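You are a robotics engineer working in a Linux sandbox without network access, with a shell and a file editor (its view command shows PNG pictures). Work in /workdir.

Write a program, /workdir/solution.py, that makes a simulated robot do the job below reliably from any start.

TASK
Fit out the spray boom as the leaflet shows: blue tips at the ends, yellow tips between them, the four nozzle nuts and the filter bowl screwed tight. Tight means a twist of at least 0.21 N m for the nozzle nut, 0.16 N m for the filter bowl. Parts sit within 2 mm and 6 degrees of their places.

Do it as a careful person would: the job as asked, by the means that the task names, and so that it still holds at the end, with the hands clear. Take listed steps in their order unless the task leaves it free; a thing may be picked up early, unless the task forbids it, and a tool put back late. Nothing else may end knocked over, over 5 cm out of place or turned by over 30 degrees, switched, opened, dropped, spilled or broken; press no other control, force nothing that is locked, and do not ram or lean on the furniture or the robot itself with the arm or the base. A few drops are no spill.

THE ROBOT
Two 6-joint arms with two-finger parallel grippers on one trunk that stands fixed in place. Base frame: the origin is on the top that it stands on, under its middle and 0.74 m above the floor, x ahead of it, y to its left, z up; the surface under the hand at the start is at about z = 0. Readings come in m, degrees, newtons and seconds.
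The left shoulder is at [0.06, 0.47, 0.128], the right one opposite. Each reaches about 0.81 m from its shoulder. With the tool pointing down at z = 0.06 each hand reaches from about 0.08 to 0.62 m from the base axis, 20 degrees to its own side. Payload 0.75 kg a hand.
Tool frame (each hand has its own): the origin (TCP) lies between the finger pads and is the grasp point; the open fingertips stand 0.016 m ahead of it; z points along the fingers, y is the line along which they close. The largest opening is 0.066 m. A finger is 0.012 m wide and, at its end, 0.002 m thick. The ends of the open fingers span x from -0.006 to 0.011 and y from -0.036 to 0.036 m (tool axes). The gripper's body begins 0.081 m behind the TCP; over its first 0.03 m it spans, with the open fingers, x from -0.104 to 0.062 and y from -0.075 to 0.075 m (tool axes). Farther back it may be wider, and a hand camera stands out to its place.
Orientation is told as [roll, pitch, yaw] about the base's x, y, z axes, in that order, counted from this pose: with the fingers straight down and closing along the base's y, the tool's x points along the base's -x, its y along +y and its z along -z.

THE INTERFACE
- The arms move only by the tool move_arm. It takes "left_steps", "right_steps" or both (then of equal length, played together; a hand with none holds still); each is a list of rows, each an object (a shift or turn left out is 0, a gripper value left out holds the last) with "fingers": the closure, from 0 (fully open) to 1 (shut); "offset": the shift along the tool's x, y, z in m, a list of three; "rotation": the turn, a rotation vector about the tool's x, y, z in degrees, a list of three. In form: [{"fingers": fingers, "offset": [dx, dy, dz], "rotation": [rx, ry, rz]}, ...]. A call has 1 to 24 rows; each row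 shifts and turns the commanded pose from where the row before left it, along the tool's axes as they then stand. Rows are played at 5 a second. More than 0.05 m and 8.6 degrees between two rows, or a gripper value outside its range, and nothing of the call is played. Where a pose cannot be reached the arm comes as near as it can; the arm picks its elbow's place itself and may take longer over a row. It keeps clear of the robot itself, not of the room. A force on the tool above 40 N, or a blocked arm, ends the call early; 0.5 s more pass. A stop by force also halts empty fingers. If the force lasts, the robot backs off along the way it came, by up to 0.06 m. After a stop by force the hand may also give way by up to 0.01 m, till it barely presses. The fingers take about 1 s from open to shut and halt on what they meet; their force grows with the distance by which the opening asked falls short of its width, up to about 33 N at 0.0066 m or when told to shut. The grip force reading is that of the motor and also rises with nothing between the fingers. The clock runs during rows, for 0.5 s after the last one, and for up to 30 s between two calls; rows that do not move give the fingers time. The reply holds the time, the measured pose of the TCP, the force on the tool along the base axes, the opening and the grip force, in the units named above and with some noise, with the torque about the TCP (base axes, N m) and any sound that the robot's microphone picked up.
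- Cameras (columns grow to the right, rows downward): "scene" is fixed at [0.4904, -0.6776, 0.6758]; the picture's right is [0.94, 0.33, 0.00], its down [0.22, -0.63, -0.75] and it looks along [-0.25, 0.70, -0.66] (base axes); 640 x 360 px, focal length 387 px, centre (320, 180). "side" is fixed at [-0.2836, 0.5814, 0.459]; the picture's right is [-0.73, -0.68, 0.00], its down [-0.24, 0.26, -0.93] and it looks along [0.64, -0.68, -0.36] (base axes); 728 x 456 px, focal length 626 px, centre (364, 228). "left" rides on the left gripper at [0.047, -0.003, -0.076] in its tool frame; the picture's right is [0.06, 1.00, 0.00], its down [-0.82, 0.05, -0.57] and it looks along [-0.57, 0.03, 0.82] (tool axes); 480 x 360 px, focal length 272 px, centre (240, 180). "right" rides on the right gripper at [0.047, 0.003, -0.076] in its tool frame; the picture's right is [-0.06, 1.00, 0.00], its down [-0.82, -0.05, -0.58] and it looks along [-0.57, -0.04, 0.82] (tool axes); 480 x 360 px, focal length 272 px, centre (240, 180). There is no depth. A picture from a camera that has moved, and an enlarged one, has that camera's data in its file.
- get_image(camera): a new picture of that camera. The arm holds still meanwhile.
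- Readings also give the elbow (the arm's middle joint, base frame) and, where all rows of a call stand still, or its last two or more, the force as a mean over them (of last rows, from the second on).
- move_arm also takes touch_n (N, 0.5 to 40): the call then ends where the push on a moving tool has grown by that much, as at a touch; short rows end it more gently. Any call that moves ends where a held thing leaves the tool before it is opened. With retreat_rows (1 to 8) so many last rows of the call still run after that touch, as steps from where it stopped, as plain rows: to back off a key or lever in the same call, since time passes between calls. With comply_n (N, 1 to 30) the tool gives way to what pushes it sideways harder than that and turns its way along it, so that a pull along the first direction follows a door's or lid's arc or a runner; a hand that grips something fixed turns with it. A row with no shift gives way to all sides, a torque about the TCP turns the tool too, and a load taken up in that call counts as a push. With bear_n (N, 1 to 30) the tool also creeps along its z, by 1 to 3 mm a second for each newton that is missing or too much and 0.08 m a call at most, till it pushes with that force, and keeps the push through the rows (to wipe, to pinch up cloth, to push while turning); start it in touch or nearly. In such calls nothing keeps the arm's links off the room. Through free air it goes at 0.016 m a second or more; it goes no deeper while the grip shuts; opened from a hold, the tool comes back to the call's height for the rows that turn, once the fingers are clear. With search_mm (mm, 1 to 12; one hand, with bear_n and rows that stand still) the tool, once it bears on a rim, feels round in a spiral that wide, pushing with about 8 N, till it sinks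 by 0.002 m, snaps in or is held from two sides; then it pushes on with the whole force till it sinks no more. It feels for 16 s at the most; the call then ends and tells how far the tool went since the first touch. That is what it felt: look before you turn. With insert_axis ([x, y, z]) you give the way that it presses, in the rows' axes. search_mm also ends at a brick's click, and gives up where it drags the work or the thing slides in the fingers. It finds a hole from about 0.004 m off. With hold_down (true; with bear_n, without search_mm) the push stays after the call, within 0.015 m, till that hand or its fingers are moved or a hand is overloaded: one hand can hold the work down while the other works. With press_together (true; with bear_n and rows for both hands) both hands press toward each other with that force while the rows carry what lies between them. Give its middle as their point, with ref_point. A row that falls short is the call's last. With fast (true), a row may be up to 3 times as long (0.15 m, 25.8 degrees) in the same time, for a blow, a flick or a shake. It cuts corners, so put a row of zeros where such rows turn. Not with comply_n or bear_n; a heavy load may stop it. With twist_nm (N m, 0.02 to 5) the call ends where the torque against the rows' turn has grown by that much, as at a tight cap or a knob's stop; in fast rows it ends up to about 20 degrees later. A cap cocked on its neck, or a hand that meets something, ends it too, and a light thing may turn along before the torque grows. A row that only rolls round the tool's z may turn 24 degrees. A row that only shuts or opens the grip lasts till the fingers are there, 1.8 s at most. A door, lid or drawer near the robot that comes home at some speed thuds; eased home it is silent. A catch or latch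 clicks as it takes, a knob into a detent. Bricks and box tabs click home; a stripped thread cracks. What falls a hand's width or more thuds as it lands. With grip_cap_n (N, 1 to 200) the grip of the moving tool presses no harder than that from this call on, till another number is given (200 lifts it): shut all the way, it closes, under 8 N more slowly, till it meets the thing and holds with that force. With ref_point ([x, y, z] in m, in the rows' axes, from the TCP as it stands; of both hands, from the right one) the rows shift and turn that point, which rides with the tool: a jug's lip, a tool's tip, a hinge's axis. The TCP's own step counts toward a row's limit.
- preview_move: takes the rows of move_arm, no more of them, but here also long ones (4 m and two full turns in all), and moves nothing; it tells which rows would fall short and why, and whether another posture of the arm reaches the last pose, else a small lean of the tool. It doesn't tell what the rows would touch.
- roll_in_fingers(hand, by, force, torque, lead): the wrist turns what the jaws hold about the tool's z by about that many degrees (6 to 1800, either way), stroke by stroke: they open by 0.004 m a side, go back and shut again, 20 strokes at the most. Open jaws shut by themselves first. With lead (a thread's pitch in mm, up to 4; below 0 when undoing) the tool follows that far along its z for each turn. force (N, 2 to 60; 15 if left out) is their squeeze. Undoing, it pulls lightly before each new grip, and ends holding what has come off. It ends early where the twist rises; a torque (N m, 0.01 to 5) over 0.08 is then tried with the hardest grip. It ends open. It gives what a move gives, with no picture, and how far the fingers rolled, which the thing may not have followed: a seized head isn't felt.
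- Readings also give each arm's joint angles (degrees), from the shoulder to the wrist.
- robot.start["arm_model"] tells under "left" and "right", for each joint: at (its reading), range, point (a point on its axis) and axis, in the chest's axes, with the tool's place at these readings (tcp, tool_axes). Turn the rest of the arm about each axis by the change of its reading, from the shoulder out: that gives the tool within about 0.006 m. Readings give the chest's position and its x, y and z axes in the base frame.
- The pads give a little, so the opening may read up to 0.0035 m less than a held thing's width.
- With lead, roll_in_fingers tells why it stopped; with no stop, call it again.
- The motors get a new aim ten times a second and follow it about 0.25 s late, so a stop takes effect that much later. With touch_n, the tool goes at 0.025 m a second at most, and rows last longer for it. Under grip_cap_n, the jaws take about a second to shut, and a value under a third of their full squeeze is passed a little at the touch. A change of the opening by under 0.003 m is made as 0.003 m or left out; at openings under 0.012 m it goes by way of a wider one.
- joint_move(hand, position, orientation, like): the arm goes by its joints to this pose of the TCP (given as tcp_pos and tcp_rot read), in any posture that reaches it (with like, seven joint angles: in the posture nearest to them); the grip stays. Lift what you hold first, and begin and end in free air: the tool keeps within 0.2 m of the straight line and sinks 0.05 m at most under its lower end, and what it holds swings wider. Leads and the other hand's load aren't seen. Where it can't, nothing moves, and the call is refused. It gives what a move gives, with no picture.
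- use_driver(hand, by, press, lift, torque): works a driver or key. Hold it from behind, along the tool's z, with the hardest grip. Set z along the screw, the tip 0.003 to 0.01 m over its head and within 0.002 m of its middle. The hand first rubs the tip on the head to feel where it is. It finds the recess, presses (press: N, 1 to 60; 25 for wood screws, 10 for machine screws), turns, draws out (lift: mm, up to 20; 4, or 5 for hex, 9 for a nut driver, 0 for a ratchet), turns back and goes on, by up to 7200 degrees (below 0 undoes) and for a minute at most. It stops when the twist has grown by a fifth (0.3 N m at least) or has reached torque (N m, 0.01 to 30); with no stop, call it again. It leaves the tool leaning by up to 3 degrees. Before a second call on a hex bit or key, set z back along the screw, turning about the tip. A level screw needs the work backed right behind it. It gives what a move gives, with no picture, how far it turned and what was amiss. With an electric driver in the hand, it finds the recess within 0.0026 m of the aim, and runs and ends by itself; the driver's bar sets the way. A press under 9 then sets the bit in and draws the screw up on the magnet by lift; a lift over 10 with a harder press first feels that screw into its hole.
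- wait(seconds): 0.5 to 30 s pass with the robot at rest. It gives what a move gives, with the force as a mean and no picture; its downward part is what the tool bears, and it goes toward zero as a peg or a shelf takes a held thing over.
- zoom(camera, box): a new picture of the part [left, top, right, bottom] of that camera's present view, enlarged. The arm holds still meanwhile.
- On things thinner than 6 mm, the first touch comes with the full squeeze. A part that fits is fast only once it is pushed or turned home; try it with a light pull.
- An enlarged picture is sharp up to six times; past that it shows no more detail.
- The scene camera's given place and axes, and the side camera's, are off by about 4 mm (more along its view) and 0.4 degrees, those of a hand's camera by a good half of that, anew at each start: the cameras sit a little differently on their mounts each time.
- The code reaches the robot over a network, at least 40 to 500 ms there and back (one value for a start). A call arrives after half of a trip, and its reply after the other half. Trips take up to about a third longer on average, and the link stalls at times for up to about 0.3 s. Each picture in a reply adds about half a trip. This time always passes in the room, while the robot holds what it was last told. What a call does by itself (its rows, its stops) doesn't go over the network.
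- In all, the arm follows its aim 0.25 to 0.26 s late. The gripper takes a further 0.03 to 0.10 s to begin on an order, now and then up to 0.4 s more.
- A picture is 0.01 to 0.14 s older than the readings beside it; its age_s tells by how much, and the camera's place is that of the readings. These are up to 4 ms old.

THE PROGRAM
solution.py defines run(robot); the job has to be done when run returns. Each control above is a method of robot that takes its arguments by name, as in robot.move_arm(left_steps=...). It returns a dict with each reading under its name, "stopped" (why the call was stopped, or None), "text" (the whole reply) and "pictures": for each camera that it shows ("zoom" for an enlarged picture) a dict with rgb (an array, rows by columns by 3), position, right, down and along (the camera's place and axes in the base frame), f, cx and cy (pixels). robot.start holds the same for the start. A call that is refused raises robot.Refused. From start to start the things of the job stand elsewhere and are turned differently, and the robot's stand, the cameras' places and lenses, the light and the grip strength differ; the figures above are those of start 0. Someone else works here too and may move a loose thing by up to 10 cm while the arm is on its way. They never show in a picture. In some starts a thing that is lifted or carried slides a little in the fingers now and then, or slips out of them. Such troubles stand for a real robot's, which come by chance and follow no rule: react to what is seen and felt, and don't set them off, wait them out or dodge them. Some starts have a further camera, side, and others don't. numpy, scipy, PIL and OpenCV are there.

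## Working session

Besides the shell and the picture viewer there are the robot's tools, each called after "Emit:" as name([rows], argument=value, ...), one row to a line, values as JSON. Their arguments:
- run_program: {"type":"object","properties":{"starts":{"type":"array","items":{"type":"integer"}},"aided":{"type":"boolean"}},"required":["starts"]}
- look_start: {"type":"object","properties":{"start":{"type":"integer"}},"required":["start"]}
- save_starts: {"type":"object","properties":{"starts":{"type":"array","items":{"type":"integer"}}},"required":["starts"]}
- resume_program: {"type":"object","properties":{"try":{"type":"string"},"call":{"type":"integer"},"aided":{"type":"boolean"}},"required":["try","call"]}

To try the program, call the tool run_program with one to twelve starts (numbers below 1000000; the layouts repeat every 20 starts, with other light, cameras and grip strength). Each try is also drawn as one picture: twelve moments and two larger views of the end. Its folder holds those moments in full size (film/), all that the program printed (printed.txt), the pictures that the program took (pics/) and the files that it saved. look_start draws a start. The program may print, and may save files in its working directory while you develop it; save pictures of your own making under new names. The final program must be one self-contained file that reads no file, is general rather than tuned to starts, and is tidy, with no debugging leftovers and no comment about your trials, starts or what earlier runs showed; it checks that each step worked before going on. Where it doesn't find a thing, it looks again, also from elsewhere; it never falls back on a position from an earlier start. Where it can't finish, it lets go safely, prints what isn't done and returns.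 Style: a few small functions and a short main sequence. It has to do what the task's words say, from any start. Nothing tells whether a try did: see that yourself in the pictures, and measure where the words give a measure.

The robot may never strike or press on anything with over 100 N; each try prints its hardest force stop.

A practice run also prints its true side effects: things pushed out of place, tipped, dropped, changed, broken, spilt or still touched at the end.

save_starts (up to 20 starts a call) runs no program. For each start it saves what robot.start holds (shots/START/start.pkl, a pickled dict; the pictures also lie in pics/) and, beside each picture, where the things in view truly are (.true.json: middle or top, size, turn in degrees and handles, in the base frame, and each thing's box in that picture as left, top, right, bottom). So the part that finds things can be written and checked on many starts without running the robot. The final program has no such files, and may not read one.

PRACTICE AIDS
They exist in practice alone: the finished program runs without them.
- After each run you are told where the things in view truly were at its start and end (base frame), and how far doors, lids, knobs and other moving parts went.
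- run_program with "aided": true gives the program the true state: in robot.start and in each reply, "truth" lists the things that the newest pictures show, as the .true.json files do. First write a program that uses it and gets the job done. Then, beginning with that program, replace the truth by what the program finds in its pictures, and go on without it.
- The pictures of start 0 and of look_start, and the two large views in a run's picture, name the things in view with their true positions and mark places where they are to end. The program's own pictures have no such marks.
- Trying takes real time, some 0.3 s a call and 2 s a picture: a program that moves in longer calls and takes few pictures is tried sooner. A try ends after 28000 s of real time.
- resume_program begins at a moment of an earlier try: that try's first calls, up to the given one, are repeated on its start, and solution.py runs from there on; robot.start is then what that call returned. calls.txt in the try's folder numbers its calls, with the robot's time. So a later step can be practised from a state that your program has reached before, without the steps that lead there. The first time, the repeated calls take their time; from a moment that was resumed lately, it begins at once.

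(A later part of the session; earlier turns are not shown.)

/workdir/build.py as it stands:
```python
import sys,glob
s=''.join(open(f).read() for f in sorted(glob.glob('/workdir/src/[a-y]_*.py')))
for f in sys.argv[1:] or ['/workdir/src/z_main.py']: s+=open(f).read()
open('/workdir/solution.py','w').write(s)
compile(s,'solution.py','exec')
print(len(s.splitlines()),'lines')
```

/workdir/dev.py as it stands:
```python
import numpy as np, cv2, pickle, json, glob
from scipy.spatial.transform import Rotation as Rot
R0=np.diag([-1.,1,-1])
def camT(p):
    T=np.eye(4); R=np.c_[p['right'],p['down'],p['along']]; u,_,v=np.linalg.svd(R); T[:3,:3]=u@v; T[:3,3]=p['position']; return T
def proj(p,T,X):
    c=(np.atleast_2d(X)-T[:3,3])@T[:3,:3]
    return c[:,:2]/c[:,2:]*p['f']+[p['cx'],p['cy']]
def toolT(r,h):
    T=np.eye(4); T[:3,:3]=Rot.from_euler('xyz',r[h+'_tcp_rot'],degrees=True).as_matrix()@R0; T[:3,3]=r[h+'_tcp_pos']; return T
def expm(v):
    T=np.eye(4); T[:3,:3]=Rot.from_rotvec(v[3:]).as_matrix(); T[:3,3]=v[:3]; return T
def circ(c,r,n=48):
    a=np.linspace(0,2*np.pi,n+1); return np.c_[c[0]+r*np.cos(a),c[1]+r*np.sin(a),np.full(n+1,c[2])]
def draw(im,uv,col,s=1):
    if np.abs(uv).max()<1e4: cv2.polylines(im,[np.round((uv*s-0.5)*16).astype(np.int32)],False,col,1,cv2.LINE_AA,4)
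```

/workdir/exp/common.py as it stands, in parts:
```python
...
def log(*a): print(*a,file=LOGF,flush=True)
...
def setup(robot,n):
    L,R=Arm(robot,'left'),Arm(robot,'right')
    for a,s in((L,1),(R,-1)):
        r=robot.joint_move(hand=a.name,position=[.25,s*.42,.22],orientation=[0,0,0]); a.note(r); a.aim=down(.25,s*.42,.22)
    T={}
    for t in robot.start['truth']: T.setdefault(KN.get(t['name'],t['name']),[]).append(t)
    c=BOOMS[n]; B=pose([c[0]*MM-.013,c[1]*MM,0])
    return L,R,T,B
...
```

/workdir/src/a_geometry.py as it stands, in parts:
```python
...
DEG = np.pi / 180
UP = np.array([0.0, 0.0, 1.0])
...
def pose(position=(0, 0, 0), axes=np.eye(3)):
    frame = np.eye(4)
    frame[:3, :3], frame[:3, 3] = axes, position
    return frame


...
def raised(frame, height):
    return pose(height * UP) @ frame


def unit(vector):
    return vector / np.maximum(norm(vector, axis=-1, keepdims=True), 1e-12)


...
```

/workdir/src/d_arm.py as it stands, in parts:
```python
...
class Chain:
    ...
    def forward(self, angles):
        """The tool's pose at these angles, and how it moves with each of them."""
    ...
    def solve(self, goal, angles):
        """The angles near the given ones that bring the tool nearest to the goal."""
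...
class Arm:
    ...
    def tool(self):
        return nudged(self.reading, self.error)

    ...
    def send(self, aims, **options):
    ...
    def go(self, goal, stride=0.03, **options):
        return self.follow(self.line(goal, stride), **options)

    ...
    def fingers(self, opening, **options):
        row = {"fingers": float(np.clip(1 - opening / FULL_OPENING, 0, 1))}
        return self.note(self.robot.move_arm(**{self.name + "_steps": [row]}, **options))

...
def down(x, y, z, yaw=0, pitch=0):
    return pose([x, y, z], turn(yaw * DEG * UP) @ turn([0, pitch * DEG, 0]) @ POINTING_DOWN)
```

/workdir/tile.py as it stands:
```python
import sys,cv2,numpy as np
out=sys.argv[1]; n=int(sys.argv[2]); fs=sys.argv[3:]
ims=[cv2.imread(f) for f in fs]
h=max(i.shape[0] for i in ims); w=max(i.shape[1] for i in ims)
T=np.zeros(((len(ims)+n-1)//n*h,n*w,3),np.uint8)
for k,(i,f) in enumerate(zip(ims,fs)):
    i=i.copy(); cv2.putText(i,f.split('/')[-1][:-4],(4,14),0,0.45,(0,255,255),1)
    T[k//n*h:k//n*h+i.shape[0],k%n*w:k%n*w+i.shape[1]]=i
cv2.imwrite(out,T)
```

```bash
cd /workdir && cat runs/017_start7/log.txt | cut -c1-600 | grep -v "^left_\|^chest\|^right_"; ls runs/017_start7/d*.jpg | wc -l
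```

```text
mount 1.0 [-2.27 -0.33 -4.56]
 localise first [ 6.96 -1.9   0.15] [-1.14 -1.04  2.8 ] 0.77 418
 part strainer [ 291.32 -176.51    1.27] 0.93 89
 part strainer [ 291.9  -176.53    0.14] 0.93 122
   glide  [ 0.45 -0.16 43.55] short 0.0 F [0.3, 1.0, 4.6]
   glide  [ 0.75 -0.06 41.75] short 0.2 F [0.6, 1.5, 4.9]
   glide  [ 0.05 -0.76 40.05] short 0.5 F [0.1, 0.1, 4.4]
   glide  [ 0.85 -0.66 37.45] short -0.1 F [1.6, 1.4, 4.5]
   glide  [ 1.05 -0.16 35.75] short 0.2 F [0.4, 0.7, 4.9]
at grip    [ 292.96 -176.7    35.75] F [0.4, 0.7, 4.9] T [-0.25, 0.19, 0.0] w 0.0367 g 0.1 None 29.3
shut       [ 293.06 -176.8    35.05] F [-0.6, -0.3, 5.5] T [-0.07, 0.16, -0.01] w 0.0175 g 26.4 None 30.5
lifted     [ 293.56 -175.7    66.55] F [0.5, 0.9, -7.7] T [0.33, -0.13, -0.07] w 0.0175 g 25.6 None 32.3
 in hand [ 1.13  0.34 34.91] -> [ 1.15  0.32 35.1 ] axis [ 0.33 -0.93] 0.92 108
 localise wide [ 6.33 -2.2  -0.04] [-1.14 -1.23  3.04] 0.71 263
   glide  [-0.26  0.1  84.87] short 0.0 F [-1.3, -1.0, 2.3]
   glide  [-0.22  0.5  83.18] short 0.3 F [-0.6, 0.7, 5.4]
   glide  [-0.32 -0.4  80.58] short -0.3 F [0.0, 0.1, 5.6]
   glide  [ 0.18  0.21 78.58] short -0.3 F [0.4, 1.1, 5.1]
   glide  [ 0.08 -0.39 76.28] short -0.6 F [0.6, 1.0, 4.6]
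 in hand [ 1.15  0.32 35.1 ] -> [ 1.21  0.34 35.09] axis [ 0.2  -1.02] 0.9 104
 localise near [ 6.25 -2.06 -0.47] [-0.96 -1.19  3.1 ] 0.69 263
  axis [ 0.48 -0.39]
   glide  [ 0.09 -0.13 75.88] short 0.0 F [0.6, 1.0, 4.6]
   glide  [ 0.05  0.33 74.36] short 0.5 F [0.0, 0.3, 4.7]
   glide  [-0.09  0.19 72.06] short 0.2 F [-0.1, 0.4, 4.1]
   glide  [ 0.21  0.79 69.96] short 0.1 F [-0.2, 1.3, 4.7]
   glide  [ 0.11 -0.11 67.96] short 0.1 F [-0.7, 2.1, 4.3]
   glide  [-0.29 -0.31 66.86] short 1.0 F [-0.5, 0.2, 5.1]
   glide  [ 0.21 -0.15 64.86] short 1.0 F [0.2, -0.1, 7.7]
   glide  [ 0.11  0.41 64.26] short 2.4 F [-1.1, 0.8, 8.1]
   glide  [ 0.21  0.61 62.76] short 2.9 F [1.0, 1.9, 10.3]
   glide  [ 0.47  0.87 62.15] short 4.3 F [-0.2, -1.1, 12.2]
   glide  [ 0.47  0.93 60.65] short 4.8 F [0.1, -0.3, 15.2]
   glide  [ 0.47  0.9  59.85] short 6.0 F [-0.9, -1.3, 16.6]
   glide  [ 0.97  1.   58.45] short 6.6 F [-1.3, -3.5, 18.5]
   glide  [ 2.44  1.49 57.05] short 7.2 F [0.0, -2.9, 20.0]
   glide  [ 2.84  1.76 56.55] short 8.7 F [-0.3, -6.0, 23.7]
   glide  [ 3.21  2.09 55.65] short 9.8 F [-0.9, -6.0, 23.7]
   glide  [ 2.68  2.4  50.56] short 6.7 F [1.2, -1.0, 17.7]
in True    [ 161.25 -158.06   85.63] F [1.2, -1.0, 17.7] T [-0.37, 0.07, -0.07] w 0.0157 g 25.8 None 54.5
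 in hand [ 1.21  0.34 35.09] -> [ 0.68  0.33 35.21] axis [ 1.34 -1.16] 0.31 34
open       [ 159.35 -160.06   79.53] F [0.9, -0.3, 3.5] T [-0.18, 0.17, -0.02] w 0.0316 g 0.1 None 55.5
up         [ 159.35 -159.46  101.23] F [-0.1, 1.5, -8.0] T [0.32, -0.05, -0.05] w 0.0316 g 0.0 None 56.9
seated [-0.22 -0.1  -0.48] 0.088
{'name': 'tip strainer', 'centre': [0.156, -0.16, 0.072], 'size': [0.019, 0.019, 0.03], 'yaw': 62.0, 'tilt': 6, 'foot_top_z': [0.056, 0.088]}
 part yellow tip [ 305.92 -272.84    2.16] 1.0 55
 part yellow tip [ 304.92 -273.6     4.79] 0.91 75
   glide  [ 0.33  0.74 38.03] short 0.0 F [1.4, -0.4, 6.0]
   glide  [-0.87 -0.26 36.43] short 0.4 F [1.6, 1.3, 5.2]
   glide  [ 0.03  0.34 34.83] short 0.8 F [1.0, 0.6, 4.8]
   glide  [ 0.03  0.34 32.83] short 0.8 F [0.7, 0.7, 4.9]
   glide  [-0.27  0.14 30.93] short 0.9 F [1.4, 1.6, 5.1]
at grip    [ 304.65 -273.46   30.93] F [1.4, 1.6, 5.1] T [-0.27, 0.2, 0.01] w 0.0316 g 0.2 None 71.0
shut       [ 304.55 -273.76   30.43] F [2.4, 1.0, 5.5] T [-0.19, 0.3, -0.01] w 0.0108 g 25.9 None 72.1
lifted     [ 305.85 -272.66   63.23] F [0.3, -0.1, -6.9] T [0.27, -0.21, -0.05] w 0.0108 g 25.8 None 73.9
 in hand [-0.37  0.18 25.64] -> [ 0.11 -0.07 25.1 ] axis [ 0.34 -0.08] 0.96 48
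 localise wide [ 6.36 -1.28 -0.06] [-1.18 -1.14  2.97] 0.58 222
   glide  [ 0.15  0.34 88.94] short 0.0 F [0.1, 0.9, 4.3]
   glide  [-0.15  0.18 87.04] short 0.1 F [0.5, 0.9, 4.4]
   glide  [-0.25  0.63 86.74] short 1.8 F [1.7, 2.9, 12.2]
   glide  [-0.05  1.12 86.34] short 3.4 F [-0.5, 0.9, 15.7]
   glide  [ 0.09  1.69 86.04] short 5.1 F [0.1, 0.0, 18.5]
   glide  [ 0.29  0.55 81.04] short 2.1 F [0.4, 1.8, 11.4]
 in hand [ 0.11 -0.07 25.1 ] -> [ 0.53 -0.04 24.35] axis [-0.55  0.22] 1.0 51
 localise near [ 6.8  -1.28  0.27] [-1.18 -1.11  3.24] 0.53 191
  axis [ 0.7  -0.23]
   glide  [ 0.15  0.37 82.18] short 0.0 F [0.4, 1.8, 11.4]
   glide  [ 0.21  0.61 81.42] short 1.2 F [0.9, 2.6, 16.0]
   glide  [ 0.35  0.65 80.92] short 2.7 F [0.0, 1.6, 16.2]
   glide  [ 0.55  1.03 79.72] short 3.5 F [1.4, 2.7, 18.1]
   glide  [ 0.69  0.68 78.42] short 4.2 F [0.0, 2.1, 18.0]
   glide  [ 0.59  0.42 76.92] short 4.7 F [1.1, 2.6, 17.0]
   glide  [ 0.59  0.4  75.02] short 4.8 F [0.9, 0.7, 19.3]
   glide  [ 0.74  0.55 73.82] short 5.6 F [0.8, 1.2, 18.8]
   glide  [ 0.54  0.35 71.52] short 5.3 F [1.3, 1.9, 18.8]
   glide  [ 0.84  0.25 70.02] short 5.8 F [1.8, 1.8, 18.3]
   glide  [ 0.54  0.45 69.02] short 6.8 F [2.4, 3.1, 23.3]
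   glide  [ 0.54  0.43 68.23] short 8.0 F [1.6, 1.9, 24.0]
   glide  [ 0.58  0.43 67.83] short 9.6 F [1.5, -1.2, 30.8]
   glide  [ 0.48  0.68 67.73] short 11.5 F [-0.1, -1.2, 36.2]
in False   [ 157.9  -159.98   92.07] F [-0.1, -1.2, 36.2] T [-0.86, 0.05, 0.1] w 0.0108 g 25.9 None 95.8
 in hand [ 0.53 -0.04 24.35] -> [ 0.39 -0.1  23.26] axis [-0.28  0.41] 1.0 49
open       [ 157.9  -153.88   92.77] F [0.5, 1.3, 23.1] T [-0.38, 0.02, 0.04] w 0.0251 g 0.1 None 96.9
up         [ 155.   -163.28  100.07] F [0.2, 2.0, -7.2] T [0.37, -0.01, -0.04] w 0.0267 g 0.0 None 98.2
seated [0.56 0.77 1.22] 1.0
{'name': 'yellow spray tip', 'centre': [0.155, -0.16, 0.079], 'size': [0.019, 0.019, 0.019], 'yaw': -79.0, 'tilt': 0, 'foot_top_z': [0.069, 0.088]}
 part nut [325.75 -20.36  -2.48] 0.64 43
 part nut [325.34 -20.71   0.74] 0.86 128
   glide  [-0.23  0.33 29.67] short 0.0 F [0.9, 1.3, 3.3]
   glide  [-0.33  0.03 26.47] short -1.2 F [-1.6, -1.7, 4.0]
   glide  [-0.13  0.63 25.37] short -0.3 F [0.2, 1.0, 3.2]
   glide  [-0.13  0.73 23.37] short -0.3 F [1.7, 1.3, 5.5]
   glide  [ 0.07  0.73 21.57] short -0.1 F [0.7, 1.6, 4.9]
at grip    [325.4  -19.98  21.57] F [0.7, 1.6, 4.9] T [-0.25, 0.25, -0.04] w 0.0467 g 0.1 None 113.0
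shut       [325.7  -20.18  21.37] F [4.3, 7.5, 7.3] T [-0.44, 0.01, 0.05] w 0.0278 g 25.9 None 114.2
lifted     [325.   -20.38  48.67] F [2.1, 2.7, -7.2] T [0.29, -0.11, 0.02] w 0.0278 g 25.9 None 116.0
 in hand [ 0.35 -0.49 20.63] -> [ 0.28 -0.06 21.25] axis [-0.09 -0.19] 0.78 112
 localise wide [ 6.63 -1.81  0.3 ] [-0.95 -1.32  3.09] 0.7 272
   glide  [ -0.39   0.92 104.85] short 0.0 F [-0.3, 0.0, 4.7]
   glide  [ -0.59   0.72 102.65] short -0.2 F [-0.4, 0.4, 4.5]
   glide  [ -0.49   0.12 100.35] short -0.5 F [-0.5, 0.2, 6.1]
   glide  [-0.49 -0.42 98.05] short -0.8 F [0.4, 1.1, 4.5]
   glide  [-0.39  0.02 95.75] short -1.1 F [-0.4, 1.3, 5.6]
 in hand [ 0.28 -0.06 21.25] -> [ 0.2  -0.05 21.4 ] axis [-0.18 -0.24] 0.73 105
 localise near [ 5.95 -2.16 -0.17] [-0.67 -1.63  3.28] 0.67 266
  axis [-0.33 -0.23]
   glide  [-0.46 -0.44 94.94] short 0.0 F [-0.4, 1.3, 5.6]
   glide  [-0.49 -0.15 92.73] short -0.2 F [-0.2, 1.0, 4.9]
   glide  [-0.19  0.05 91.43] short 0.5 F [-0.9, 1.2, 3.6]
   glide  [-0.59 -0.55 88.43] short -0.5 F [0.2, 0.3, 4.8]
   glide  [-0.09 -0.42 87.23] short 0.3 F [-0.3, 0.5, 5.3]
   glide  [ 0.31  0.08 85.03] short 0.1 F [-0.9, 0.8, 5.0]
   glide  [ 0.31 -0.42 83.53] short 0.6 F [-0.1, -0.3, 5.5]
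   glide  [ 0.41 -0.25 81.53] short 0.6 F [0.3, 0.3, 4.9]
   glide  [ 0.11 -0.35 79.23] short 0.3 F [0.6, 1.2, 5.7]
   glide  [ 0.32  0.08 77.93] short 1.0 F [0.1, -0.2, 5.0]
   glide  [ 0.35  0.08 75.63] short 0.7 F [1.1, 0.9, 4.5]
   glide  [ 0.15 -0.52 73.33] short 0.4 F [0.7, 0.6, 4.8]
   glide  [ 0.41 -0.05 71.63] short 0.7 F [0.8, -0.8, 5.0]
   glide  [ 0.71  0.45 70.23] short 1.3 F [-0.1, 1.7, 5.2]
   glide  [ 0.45  0.29 67.53] short 0.6 F [0.8, 1.5, 4.5]
   glide  [ 0.45  0.39 65.23] short 0.3 F [1.2, 0.6, 5.1]
   glide  [ 0.25  0.39 64.23] short 1.3 F [0.4, 0.3, 10.4]
   glide  [ 0.25  0.39 64.23] short 3.3 F [0.3, -1.2, 15.0]
   glide  [ 0.25  0.5  64.13] short 5.2 F [0.1, -0.9, 17.9]
   glide  [ 0.29  0.5  64.13] short 7.2 F [0.1, -2.5, 21.0]
   glide  [ 0.39  0.57 63.33] short 8.4 F [-1.1, -7.8, 26.2]
   glide  [ 0.59  0.31 62.03] short 9.1 F [-2.9, -11.0, 25.5]
   glide  [ 0.69  0.41 60.83] short 9.9 F [-1.9, -9.0, 26.5]
   glide  [ 0.69  0.41 59.03] short 10.1 F [-1.6, -9.1, 26.1]
   glide  [ 0.99  0.61 56.53] short 9.6 F [-1.7, -8.8, 25.7]
   glide  [ 1.05  0.53 54.63] short 9.7 F [-2.4, -9.7, 26.3]
in True    [ 158.05 -159.56   76.03] F [-2.4, -9.7, 26.3] T [-0.58, 0.04, 0.05] w 0.0278 g 25.7 None 145.9
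 in hand [ 0.2  -0.05 21.4 ] -> [-2.09 -0.24 21.16] axis [ 0.81 -0.42] 0.21 30
{'name': 'nozzle nut', 'centre': [0.155, -0.16, 0.075], 'size': [0.029, 0.029, 0.02], 'yaw': -103.0, 'tilt': 0, 'foot_top_z': [0.065, 0.085]}
clock: 205.7
fingers rolled: 63.0
strokes: 4
rolled     [ 159.35 -157.36   65.43] F [-1.4, -2.5, 0.4] T [0.25, -0.17, 0.07] w 0.0659 g 0.0 None 205.7
{'name': 'nozzle nut', 'centre': [0.155, -0.16, 0.075], 'size': [0.029, 0.029, 0.02], 'yaw': -163.0, 'tilt': 0, 'foot_top_z': [0.065, 0.085]}
clock: 273.5
fingers rolled: 58.0
strokes: 3
rolled     [ 160.95 -156.16   56.43] F [1.3, 3.9, 1.4] T [-0.27, 0.03, 0.1] w 0.0659 g 0.0 None 273.5
{'name': 'nozzle nut', 'centre': [0.155, -0.16, 0.074], 'size': [0.029, 0.029, 0.02], 'yaw': 140.0, 'tilt': 0, 'foot_top_z': [0.064, 0.084]}
clock: 346.0
fingers rolled: 162.0
strokes: 4
rolled     [ 158.65 -158.86   44.33] F [-1.7, -1.6, 1.3] T [0.28, -0.21, 0.0] w 0.0659 g 0.0 None 346.0
{'name': 'nozzle nut', 'centre': [0.155, -0.16, 0.073], 'size': [0.029, 0.029, 0.02], 'yaw': -19.0, 'tilt': 0, 'foot_top_z': [0.063, 0.083]}
30
```

```bash
cd /workdir && grep -n "fingers rolled" -B3 -A3 runs/017_start7/log.txt | cut -c1-500 | head -40; grep -n -i "stopped\|twist\|why" runs/017_start7/log.txt | cut -c1-400; python3 tile.py v/a.png 4 runs/017_start7/d00[7-9].jpg runs/017_start7/d01[0-1].jpg runs/017_start7/d01[5-8].jpg runs/017_start7/d02[2-9].jpg
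```

```text
154-right_elbow: [0.0839, -0.3978, 0.4239]
155-chest position: [0.0, -0.0, 0.1281]
156-chest axes: [[1.0, 0.0, 0.0], [0.0, 1.0, 0.0], [0.0, 0.0, 1.0]]
157:fingers rolled: 63.0
158-strokes: 4
159-rolled     [ 159.35 -157.36   65.43] F [-1.4, -2.5, 0.4] T [0.25, -0.17, 0.07] w 0.0659 g 0.0 None 205.7
160-{'name': 'nozzle nut', 'centre': [0.155, -0.16, 0.075], 'size': [0.029, 0.029, 0.02], 'yaw': -163.0, 'tilt': 0, 'foot_top_z': [0.065, 0.085]}
--
179-right_elbow: [0.0861, -0.391, 0.4221]
180-chest position: [0.0, -0.0, 0.1281]
181-chest axes: [[1.0, 0.0, 0.0], [0.0, 1.0, 0.0], [0.0, 0.0, 1.0]]
182:fingers rolled: 58.0
183-strokes: 3
184-rolled     [ 160.95 -156.16   56.43] F [1.3, 3.9, 1.4] T [-0.27, 0.03, 0.1] w 0.0659 g 0.0 None 273.5
185-{'name': 'nozzle nut', 'centre': [0.155, -0.16, 0.074], 'size': [0.029, 0.029, 0.02], 'yaw': 140.0, 'tilt': 0, 'foot_top_z': [0.064, 0.084]}
--
204-right_elbow: [0.0888, -0.386, 0.4211]
205-chest position: [0.0, -0.0, 0.1281]
206-chest axes: [[1.0, 0.0, 0.0], [0.0, 1.0, 0.0], [0.0, 0.0, 1.0]]
207:fingers rolled: 162.0
208-strokes: 4
209-rolled     [ 158.65 -158.86   44.33] F [-1.7, -1.6, 1.3] T [0.28, -0.21, 0.0] w 0.0659 g 0.0 None 346.0
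210-{'name': 'nozzle nut', 'centre': [0.155, -0.16, 0.073], 'size': [0.029, 0.029, 0.02], 'yaw': -19.0, 'tilt': 0, 'foot_top_z': [0.063, 0.083]}
```

View /workdir/v/a.png

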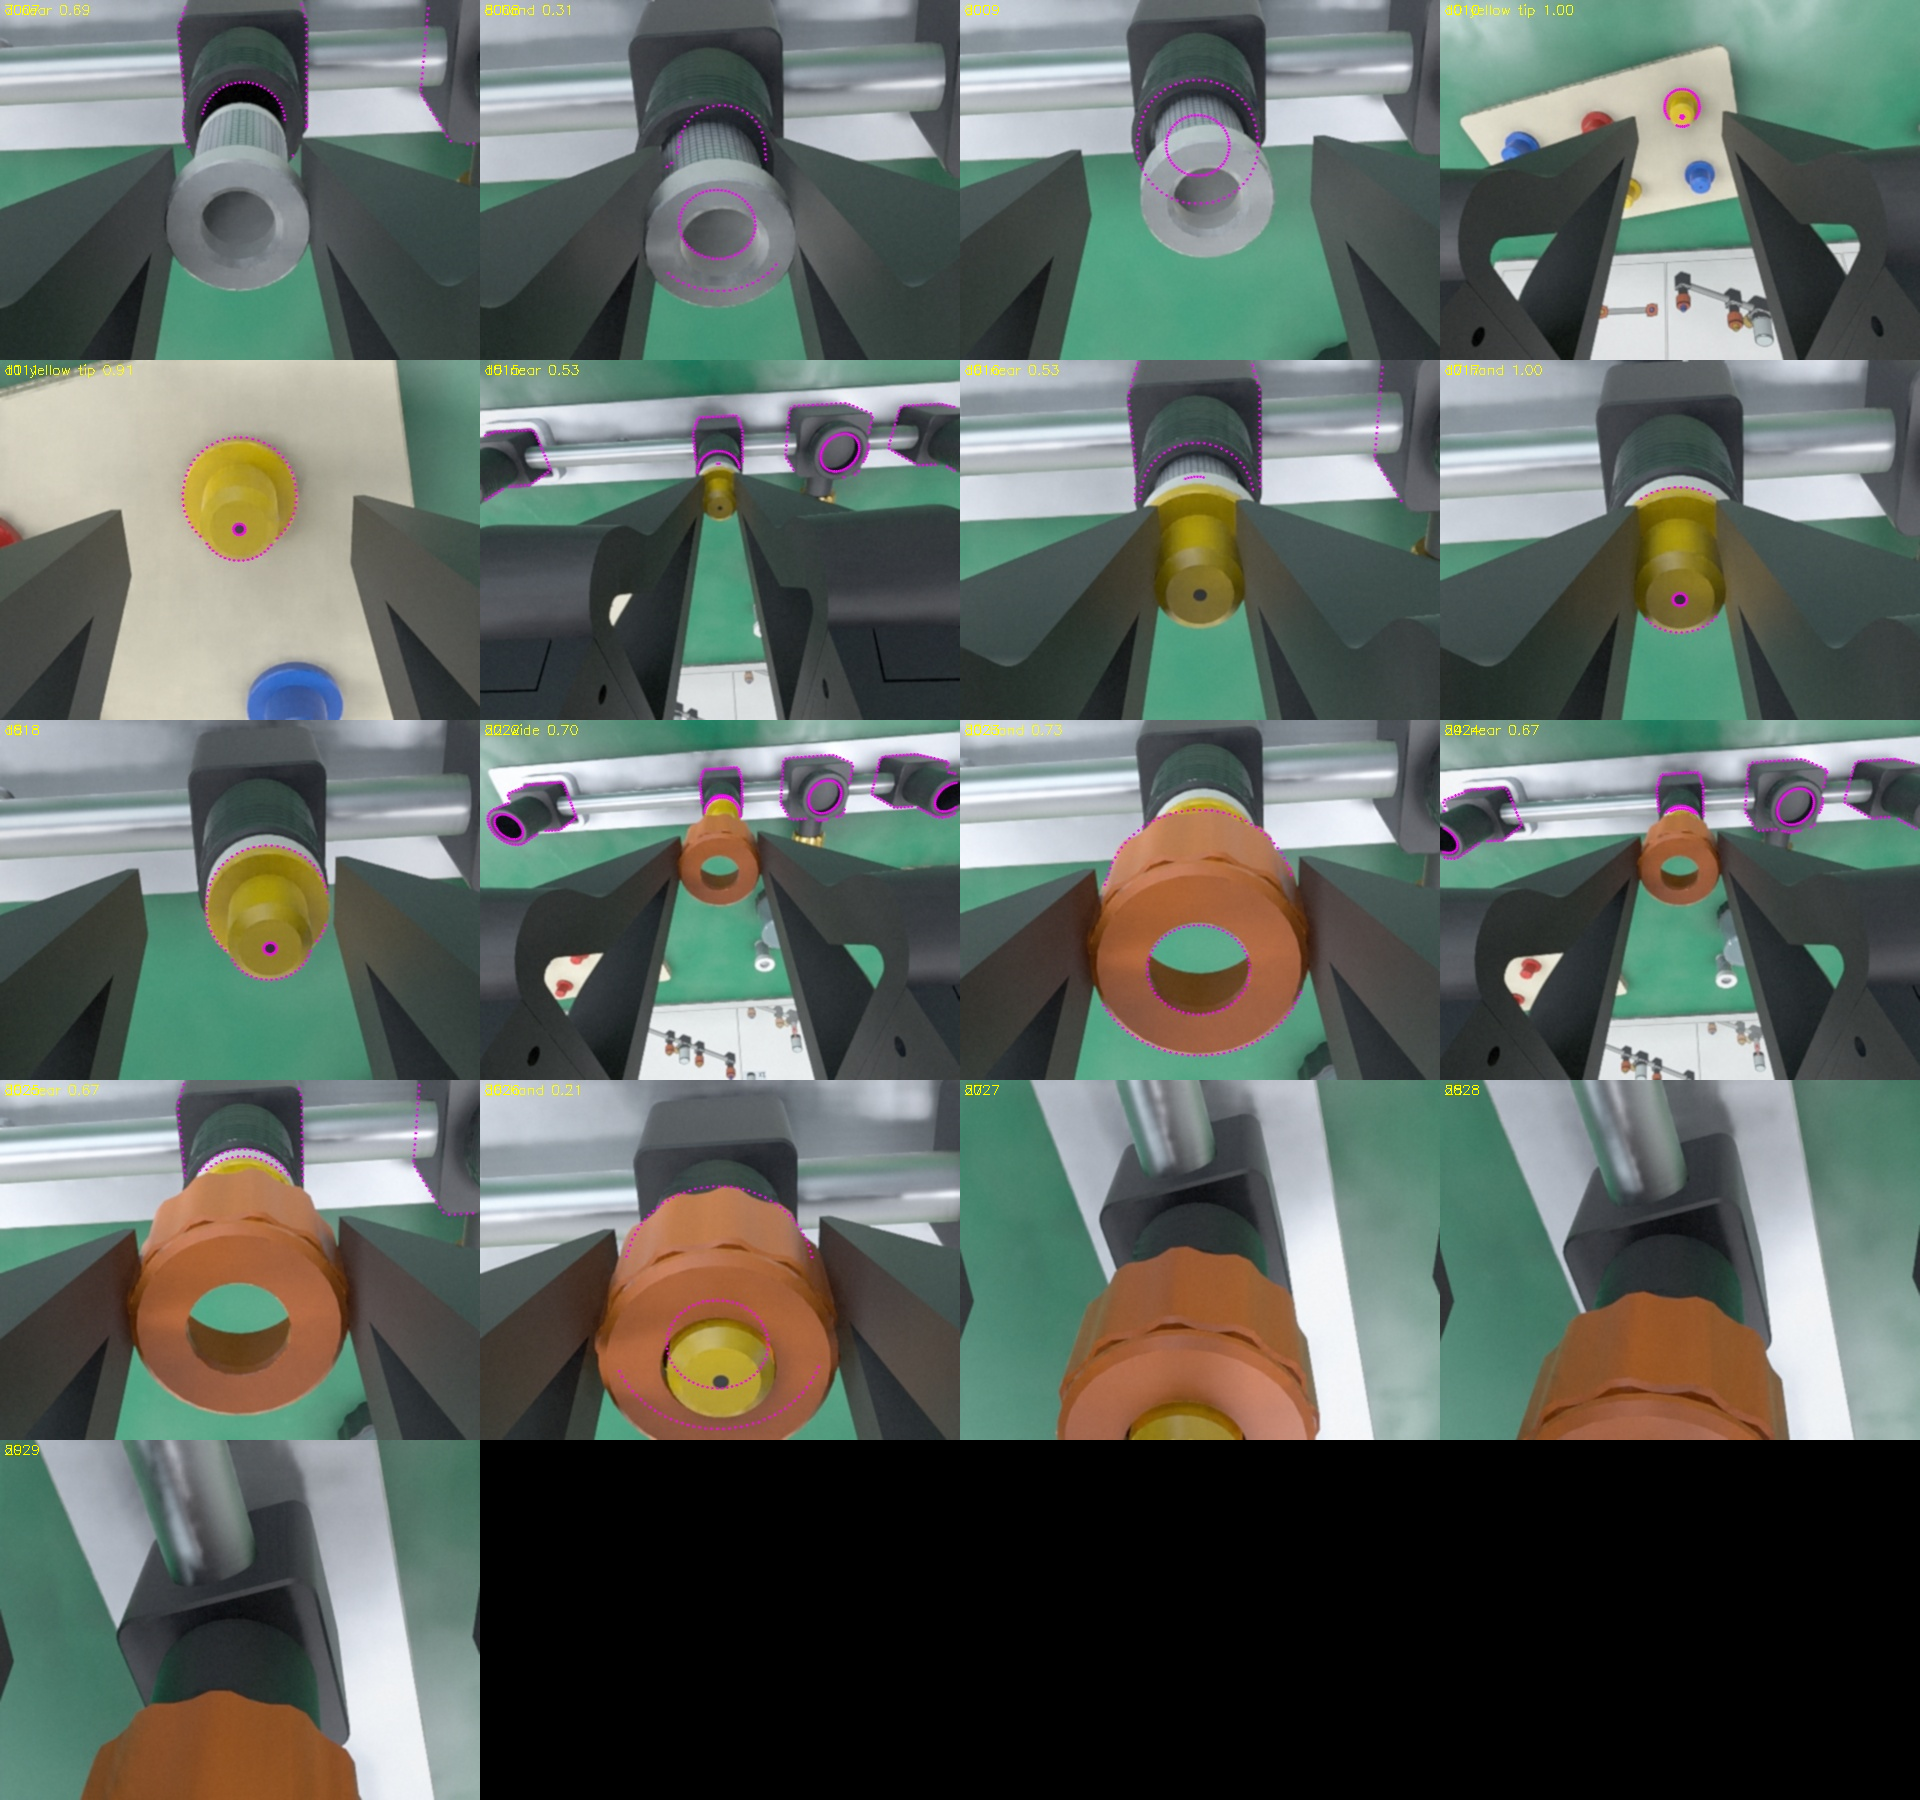

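```bash
cd /workdir && sed -n 135,141p runs/017_start7/log.txt | cut -c1-700; cat > exp/e4.py <<'E'
def run(robot):
    L,R,T,B=setup(robot,7); LOG=[]
    rng=np.random.default_rng(0)
    for a,g in((R,down(.12,-.38,.1)),(R,down(.22,.0,.15)),(L,down(.16,.3,.1))):
        a.go(raised(g,.05)); a.go(g)
        q0=a.chain.solve(a.aim,a.angles)
        for k in range(25):
            qc=q0+rng.normal(size=6)*np.array([.25,1,.7,.25,.4,.3])*DEG
            r=a.send([a.chain.forward(qc)[0]]*3); q=a.chain.solve(a.reading,a.angles)
            LOG.append((a.name,g,qc,q,a.chain.forward(q)[1],r[a.name+'_wrist_force'],r.get(a.name+'_mean force'),r[a.name+'_torque']))
        a.go(raised(g,.08))
        if a is R and g[1,3]==0: a.go(down(.25,-.42,.22))
    pickle.dump(LOG,open('log.pkl','wb'))
E
python3 build.py exp/common.py exp/e4.py
```

```text
{'name': 'nozzle nut', 'centre': [0.155, -0.16, 0.075], 'size': [0.029, 0.029, 0.02], 'yaw': -103.0, 'tilt': 0, 'foot_top_z': [0.065, 0.085]}
clock: 205.7
left_tcp_pos: [0.2494, 0.42, 0.2173]
left_tcp_rot: [0.3, 0.5, 0.1]
left_wrist_force: [0.3, 0.9, -0.6]
left_mean force: [-0.01, -0.1, -0.01]
left_torque: [0.02, -0.03, 0.01]
550 lines
```

Emit:
run_program(starts=[7,27], aided=true)

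```text
start 7: the program ran to its end; ended at 120 s after 88 calls; force stops 0; side effects: none; picture: runs/018_start7/film.png
truly, at the start (base frame, m): tip strainer middle [0.32, -0.128, 0.015], turned -46.0 degrees; blue spray tip middle [0.318, -0.367, 0.016], turned -79.0 degrees; tip strainer middle [0.287, -0.176, 0.015], turned 55.0 degrees; yellow spray tip middle [0.299, -0.273, 0.016], turned -79.0 degrees; tip strainer middle [0.148, 0.203, 0.015], turned -116.0 degrees; yellow spray tip middle [0.352, -0.312, 0.016], turned -77.0 degrees; tip strainer middle [0.307, 0.257, 0.015], turned 50.0 degrees; blue spray tip middle [0.342, -0.265, 0.016], turned -81.0 degrees; line filter middle [0.234, -0.062, 0.021], turned -111.0 degrees; nozzle nut middle [0.44, 0.13, 0.01], turned 53.0 degrees; nozzle nut middle [0.335, 0.143, 0.01], turned -166.0 degrees; nozzle nut middle [0.349, 0.088, 0.01], turned -75.0 degrees; nozzle nut middle [0.32, -0.021, 0.01], turned -107.0 degrees; filter bowl middle [0.264, -0.118, 0.025], turned -59.0 degrees; strainer board middle [0.26, 0.09, 0.007], turned -90.0 degrees; leaflet middle [0.514, -0.222, 0.133], turned -88.0 degrees
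truly, at the end (base frame, m): tip strainer middle [0.32, -0.128, 0.015], turned -46.0 degrees; blue spray tip middle [0.318, -0.367, 0.016], turned -79.0 degrees; tip strainer middle [0.287, -0.176, 0.015], turned 55.0 degrees; yellow spray tip middle [0.299, -0.273, 0.016], turned -79.0 degrees; tip strainer middle [0.148, 0.203, 0.015], turned -116.0 degrees; yellow spray tip middle [0.352, -0.312, 0.016], turned -77.0 degrees; tip strainer middle [0.307, 0.257, 0.015], turned 50.0 degrees; blue spray tip middle [0.342, -0.265, 0.016], turned -81.0 degrees; line filter middle [0.234, -0.062, 0.021], turned -111.0 degrees; nozzle nut middle [0.44, 0.13, 0.01], turned 53.0 degrees; nozzle nut middle [0.335, 0.143, 0.01], turned -166.0 degrees; nozzle nut middle [0.349, 0.088, 0.01], turned -75.0 degrees; nozzle nut middle [0.32, -0.021, 0.01], turned -107.0 degrees; filter bowl middle [0.264, -0.118, 0.025], turned -59.0 degrees; red spray tip middle [0.309, -0.32, 0.016], turned -78.0 degrees; red spray tip middle [0.361, -0.359, 0.016], turned -79.0 degrees

start 27: the program ran to its end; ended at 128 s after 88 calls; force stops 0; side effects: none; picture: runs/018_start27/film.png
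truly, at the start (base frame, m): tip strainer middle [0.32, -0.128, 0.015], turned -46.0 degrees; blue spray tip middle [0.318, -0.367, 0.016], turned -79.0 degrees; tip strainer middle [0.287, -0.176, 0.015], turned 55.0 degrees; yellow spray tip middle [0.299, -0.273, 0.016], turned -79.0 degrees; tip strainer middle [0.148, 0.203, 0.015], turned -116.0 degrees; yellow spray tip middle [0.352, -0.312, 0.016], turned -77.0 degrees; tip strainer middle [0.307, 0.257, 0.015], turned 50.0 degrees; blue spray tip middle [0.342, -0.265, 0.016], turned -81.0 degrees; line filter middle [0.234, -0.062, 0.021], turned -111.0 degrees; nozzle nut middle [0.44, 0.13, 0.01], turned 53.0 degrees; nozzle nut middle [0.335, 0.143, 0.01], turned -166.0 degrees; nozzle nut middle [0.349, 0.088, 0.01], turned -75.0 degrees; nozzle nut middle [0.32, -0.021, 0.01], turned -107.0 degrees; filter bowl middle [0.264, -0.118, 0.025], turned -59.0 degrees; leaflet middle [0.514, -0.222, 0.133], turned -88.0 degrees; red spray tip middle [0.309, -0.32, 0.016], turned -78.0 degrees
truly, at the end (base frame, m): tip strainer middle [0.32, -0.128, 0.015], turned -46.0 degrees; blue spray tip middle [0.318, -0.367, 0.016], turned -79.0 degrees; tip strainer middle [0.287, -0.176, 0.015], turned 55.0 degrees; yellow spray tip middle [0.299, -0.273, 0.016], turned -79.0 degrees; tip strainer middle [0.148, 0.203, 0.015], turned -116.0 degrees; yellow spray tip middle [0.352, -0.312, 0.016], turned -77.0 degrees; tip strainer middle [0.307, 0.257, 0.015], turned 50.0 degrees; blue spray tip middle [0.342, -0.265, 0.016], turned -81.0 degrees; line filter middle [0.234, -0.062, 0.021], turned -111.0 degrees; nozzle nut middle [0.44, 0.13, 0.01], turned 53.0 degrees; nozzle nut middle [0.335, 0.143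, 0.01], turned -166.0 degrees; nozzle nut middle [0.349, 0.088, 0.01], turned -75.0 degrees; nozzle nut middle [0.32, -0.021, 0.01], turned -107.0 degrees; filter bowl middle [0.264, -0.118, 0.025], turned -59.0 degrees; red spray tip middle [0.309, -0.32, 0.016], turned -78.0 degrees; red spray tip middle [0.361, -0.359, 0.016], turned -79.0 degrees
```

```bash
cd /workdir; cat > t1.py <<'E'
from dbg import *
for f in sorted(glob.glob('runs/018_*/log.pkl')):
  L=pickle.load(open(f,'rb')); print(f,L[0][5:])
  for i in range(3):
    E=L[25*i:25*i+25]
    lag=np.array([e[2]-e[3] for e in E]); tau=np.array([-e[4].T@np.r_[e[6] if e[6] is not None else e[5],e[7]] for e in E])
    o=[]
    for j in range(6):
        c=np.polyfit(lag[:,j],tau[:,j],1); o.append((c[0],-c[1]/c[0]/DEG,np.std(tau[:,j]-np.polyval(c,lag[:,j])),np.ptp(tau[:,j])/2))
    o=np.array(o).T; print(' K',o[0],'zero at',o[1],'res',o[2],'half range',o[3])
E
python3 t1.py
```

```text
runs/018_start27/log.pkl ([-1.0, -1.8, 5.7], [0.0, -1.77, 5.27], [-0.36, 0.05, -0.01])
 K [  4.92   5.18 119.69  34.64  77.51   1.49] zero at [-0.01  1.32  1.81 -0.02 -2.23  0.49] res [0.1  0.37 1.35 0.16 0.7  0.02] half range [0.16 0.63 2.4  0.33 1.45 0.05]
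 K [ 30.04  61.22 203.66  12.89 135.27   3.25] zero at [ 0.28 -1.33  2.84  0.17 -3.09  0.27] res [0.14 0.99 1.85 0.07 1.59 0.03] half range [0.3  2.13 3.98 0.15 3.32 0.06]
 K [ -0.49   8.47 325.8   35.28  75.85   4.57] zero at [ 3.59  0.75 -0.39 -0.07 -0.21  0.17] res [0.12 0.53 0.86 0.1  1.14 0.05] half range [0.26 0.86 2.7  0.28 1.83 0.09]
runs/018_start7/log.pkl ([-1.2, -0.9, 4.0], [-1.82, 0.23, 4.26], [-0.14, -0.06, 0.03])
 K [ 8.35 14.43 88.19  5.4  55.42  0.24] zero at [ 0.21  0.69  1.75  0.   -2.13  0.41] res [0.11 0.4  1.41 0.16 0.66 0.03] half range [0.2  0.64 2.37 0.32 1.35 0.05]
 K [ 54.13  64.16 256.47  28.48 -10.85   0.06] zero at [ 0.5  -1.12  3.02 -0.15  0.11 -4.15] res [0.08 1.04 1.6  0.1  1.7  0.02] half range [0.31 2.24 4.26 0.22 3.55 0.04]
 K [ 22.32 -10.17 303.21  38.56  38.85  -0.36] zero at [-0.03 -0.75 -0.51  0.03 -0.48  0.65] res [0.12 0.52 0.81 0.09 1.07 0.05] half range [0.24 0.91 2.73 0.27 1.79 0.08]
```

```bash
cd /workdir && cat > t1.py <<'E'
from dbg import *
for f in sorted(glob.glob('runs/018_*/log.pkl')):
  L=pickle.load(open(f,'rb'))
  for name,mk in [('pinv pos',lambda J:np.linalg.pinv(J[:3].T)),('inv',lambda J:inv(J.T)[:3]),('3 joints',lambda J:np.c_[inv(J[:3,:3].T),np.zeros((3,3))])]:
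    A=[];b=[]
    for i in range(3):
        E=L[25*i:25*i+25]
        X=np.array([-mk(e[4])*(e[2]-e[3]) for e in E]); Y=np.array([e[6] for e in E])
        A.append((X-X.mean(0)).reshape(-1,6)); b.append((Y-Y.mean(0)).ravel())
    A=np.vstack(A); b=np.concatenate(b); K=np.linalg.lstsq(A,b,rcond=None)[0]
    print(name,K,'res',np.std(b-A@K),'of',b.std())
  for i in range(3):
    E=L[25*i:25*i+25]; X=np.array([(e[2]-e[3])/DEG for e in E]); X=np.c_[X,np.ones(25)]; Y=np.array([np.r_[e[6],e[7]] for e in E])
    c=np.linalg.lstsq(X,Y,rcond=None)[0]; print(np.c_[c.T,(Y-X@c).std(0),Y.std(0)])
E
python3 t1.py
```

```text
pinv pos [   27.72   128.4    245.86    33.86    73.96 -1340.98] res 2.8820056189635364 of 3.9255429156006207
inv [ 22.76  69.01  84.99 404.77 -69.15 -20.14] res 3.016512333855612 of 3.9255429156006207
3 joints [ 6.4   8.69 81.42  0.    0.    0.  ] res 3.586740457674274 of 3.9255429156006207
[[  1.7    0.54   2.78   7.56   2.19  -1.18  -0.     1.48   2.01]
 [ -2.42  -0.22   3.8   11.08   3.24   3.38   1.     2.28   3.15]
 [  0.42   5.27   8.49   3.31  -0.88  -2.29 -17.58   1.6    3.3 ]
 [ -0.02  -0.01  -0.17  -0.31   0.72   0.1    1.89   0.14   0.21]
 [  0.    -0.01   0.06  -0.49  -0.49  -0.34  -1.19   0.12   0.16]
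 [ -0.01   0.02   0.01   0.1    0.01   0.06  -0.02   0.01   0.02]]
[[ 2.14 -2.47  3.51  0.44  5.74 -1.77  1.75  1.21  2.69]
 [ 1.75 -7.66  9.44  0.71 17.46 -4.21  9.38  3.63  7.86]
 [ 0.5   2.11  4.23  1.52  5.49 -0.27  5.72  1.49  2.61]
 [-0.19 -0.03  0.33 -0.47  0.23 -0.42 -0.29  0.2   0.23]
 [ 0.04  0.05 -0.1  -0.04 -0.04  0.18  0.26  0.11  0.13]
 [-0.03 -0.01  0.01  0.06 -0.    0.11 -0.06  0.02  0.03]]
[[  3.7   -2.97   5.91   4.54   2.46  -0.82   1.58   1.01   2.83]
 [ -2.18   4.46 -10.54  -5.96  -4.75  -1.49  -3.02   1.78   4.72]
 [ -1.35   4.81   6.67  -1.04  -3.57   0.7    3.11   0.87   2.78]
 [ -0.05   0.1   -0.09   0.3   -0.89   0.11  -0.04   0.15   0.26]
 [ -0.11  -0.01  -0.02  -0.34  -0.54  -0.05  -0.02   0.07   0.14]
 [ -0.01  -0.02   0.02  -0.28   0.    -0.15   0.01   0.04   0.05]]Traceback (most recent call last):
  File "/workdir/t1.py", line 8, in <module>
    X=np.array([-mk(e[4])*(e[2]-e[3]) for e in E]); Y=np.array([e[6] for e in E])
                                                      ~~~~~~~~^^^^^^^^^^^^^^^^^^^
ValueError: setting an array element with a sequence. The requested array has an inhomogeneous shape after 1 dimensions. The detected shape was (25,) + inhomogeneous part.
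```

```bash
cd /workdir && cat > exp/e4.py <<'E'
def run(robot):
    L,R,T,B=setup(robot,7); LOG=[]
    a=R; a.fingers(.012)
    for g in (down(.1,-.25,.04),down(.23,-.38,.04),down(.23,-.01,.04)):
        a.go(pose([*a.tool[:2,3],.15],a.tool[:3,:3])); a.go(raised(g,.11)); a.go(g)
        def rec(tag,r):
            q=a.chain.solve(a.reading,a.angles); qc=a.chain.solve(a.aim,q)
            LOG.append((tag,g,qc,q,a.chain.forward(q)[1],r[a.name+'_wrist_force'],r[a.name+'_torque'],a.reading,a.aim))
            return r[a.name+'_wrist_force'][2]
        for k in range(40):
            if rec('down',a.send([raised(a.aim,-.002)]))>21: break
        rad=unit(np.r_[g[:2,3]-[.06,-.47],0]); tan=np.cross(UP,rad)
        for d,n in((-rad,6),(rad,6),(tan,3),(-tan,6),(tan,3)):
            for k in range(n): rec('side',a.send([pose(d*.0015)@a.aim]))
        for k in range(15): rec('up',a.send([raised(a.aim,.002)]))
        a.play[:]=0
    a.go(raised(a.tool,.1))
    pickle.dump(LOG,open('log.pkl','wb'))
E
python3 build.py exp/common.py exp/e4.py
```

```text
555 lines
```

Emit:
run_program(starts=[7], aided=true)

```text
start 7: the program ran to its end; ended at 157 s after 172 calls; force stops 1, the hardest at 40 N; side effects: none; picture: runs/019_start7/film.png
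truly, at the start (base frame, m): tip strainer middle [0.32, -0.128, 0.015], turned -46.0 degrees; blue spray tip middle [0.318, -0.367, 0.016], turned -79.0 degrees; tip strainer middle [0.287, -0.176, 0.015], turned 55.0 degrees; yellow spray tip middle [0.299, -0.273, 0.016], turned -79.0 degrees; tip strainer middle [0.148, 0.203, 0.015], turned -116.0 degrees; yellow spray tip middle [0.352, -0.312, 0.016], turned -77.0 degrees; tip strainer middle [0.307, 0.257, 0.015], turned 50.0 degrees; blue spray tip middle [0.342, -0.265, 0.016], turned -81.0 degrees; line filter middle [0.234, -0.062, 0.021], turned -111.0 degrees; nozzle nut middle [0.44, 0.13, 0.01], turned 53.0 degrees; nozzle nut middle [0.335, 0.143, 0.01], turned -166.0 degrees; nozzle nut middle [0.349, 0.088, 0.01], turned -75.0 degrees; nozzle nut middle [0.32, -0.021, 0.01], turned -107.0 degrees; filter bowl middle [0.264, -0.118, 0.025], turned -59.0 degrees; strainer board middle [0.26, 0.09, 0.007], turned -90.0 degrees; leaflet middle [0.514, -0.222, 0.133], turned -88.0 degrees
truly, at the end (base frame, m): tip strainer middle [0.32, -0.128, 0.015], turned -46.0 degrees; blue spray tip middle [0.318, -0.367, 0.016], turned -79.0 degrees; tip strainer middle [0.287, -0.176, 0.015], turned 55.0 degrees; yellow spray tip middle [0.299, -0.273, 0.016], turned -79.0 degrees; tip strainer middle [0.148, 0.203, 0.015], turned -116.0 degrees; yellow spray tip middle [0.352, -0.312, 0.016], turned -77.0 degrees; tip strainer middle [0.307, 0.257, 0.015], turned 50.0 degrees; blue spray tip middle [0.342, -0.265, 0.016], turned -81.0 degrees; line filter middle [0.234, -0.062, 0.021], turned -111.0 degrees; nozzle nut middle [0.44, 0.13, 0.01], turned 53.0 degrees; nozzle nut middle [0.335, 0.143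, 0.01], turned -166.0 degrees; nozzle nut middle [0.349, 0.088, 0.01], turned -75.0 degrees; nozzle nut middle [0.32, -0.021, 0.01], turned -107.0 degrees; filter bowl middle [0.264, -0.118, 0.025], turned -59.0 degrees; spray boom middle [0.17, -0.1, 0.039], turned -90.0 degrees; strainer board middle [0.261, 0.092, 0.007], turned -90.0 degrees
```

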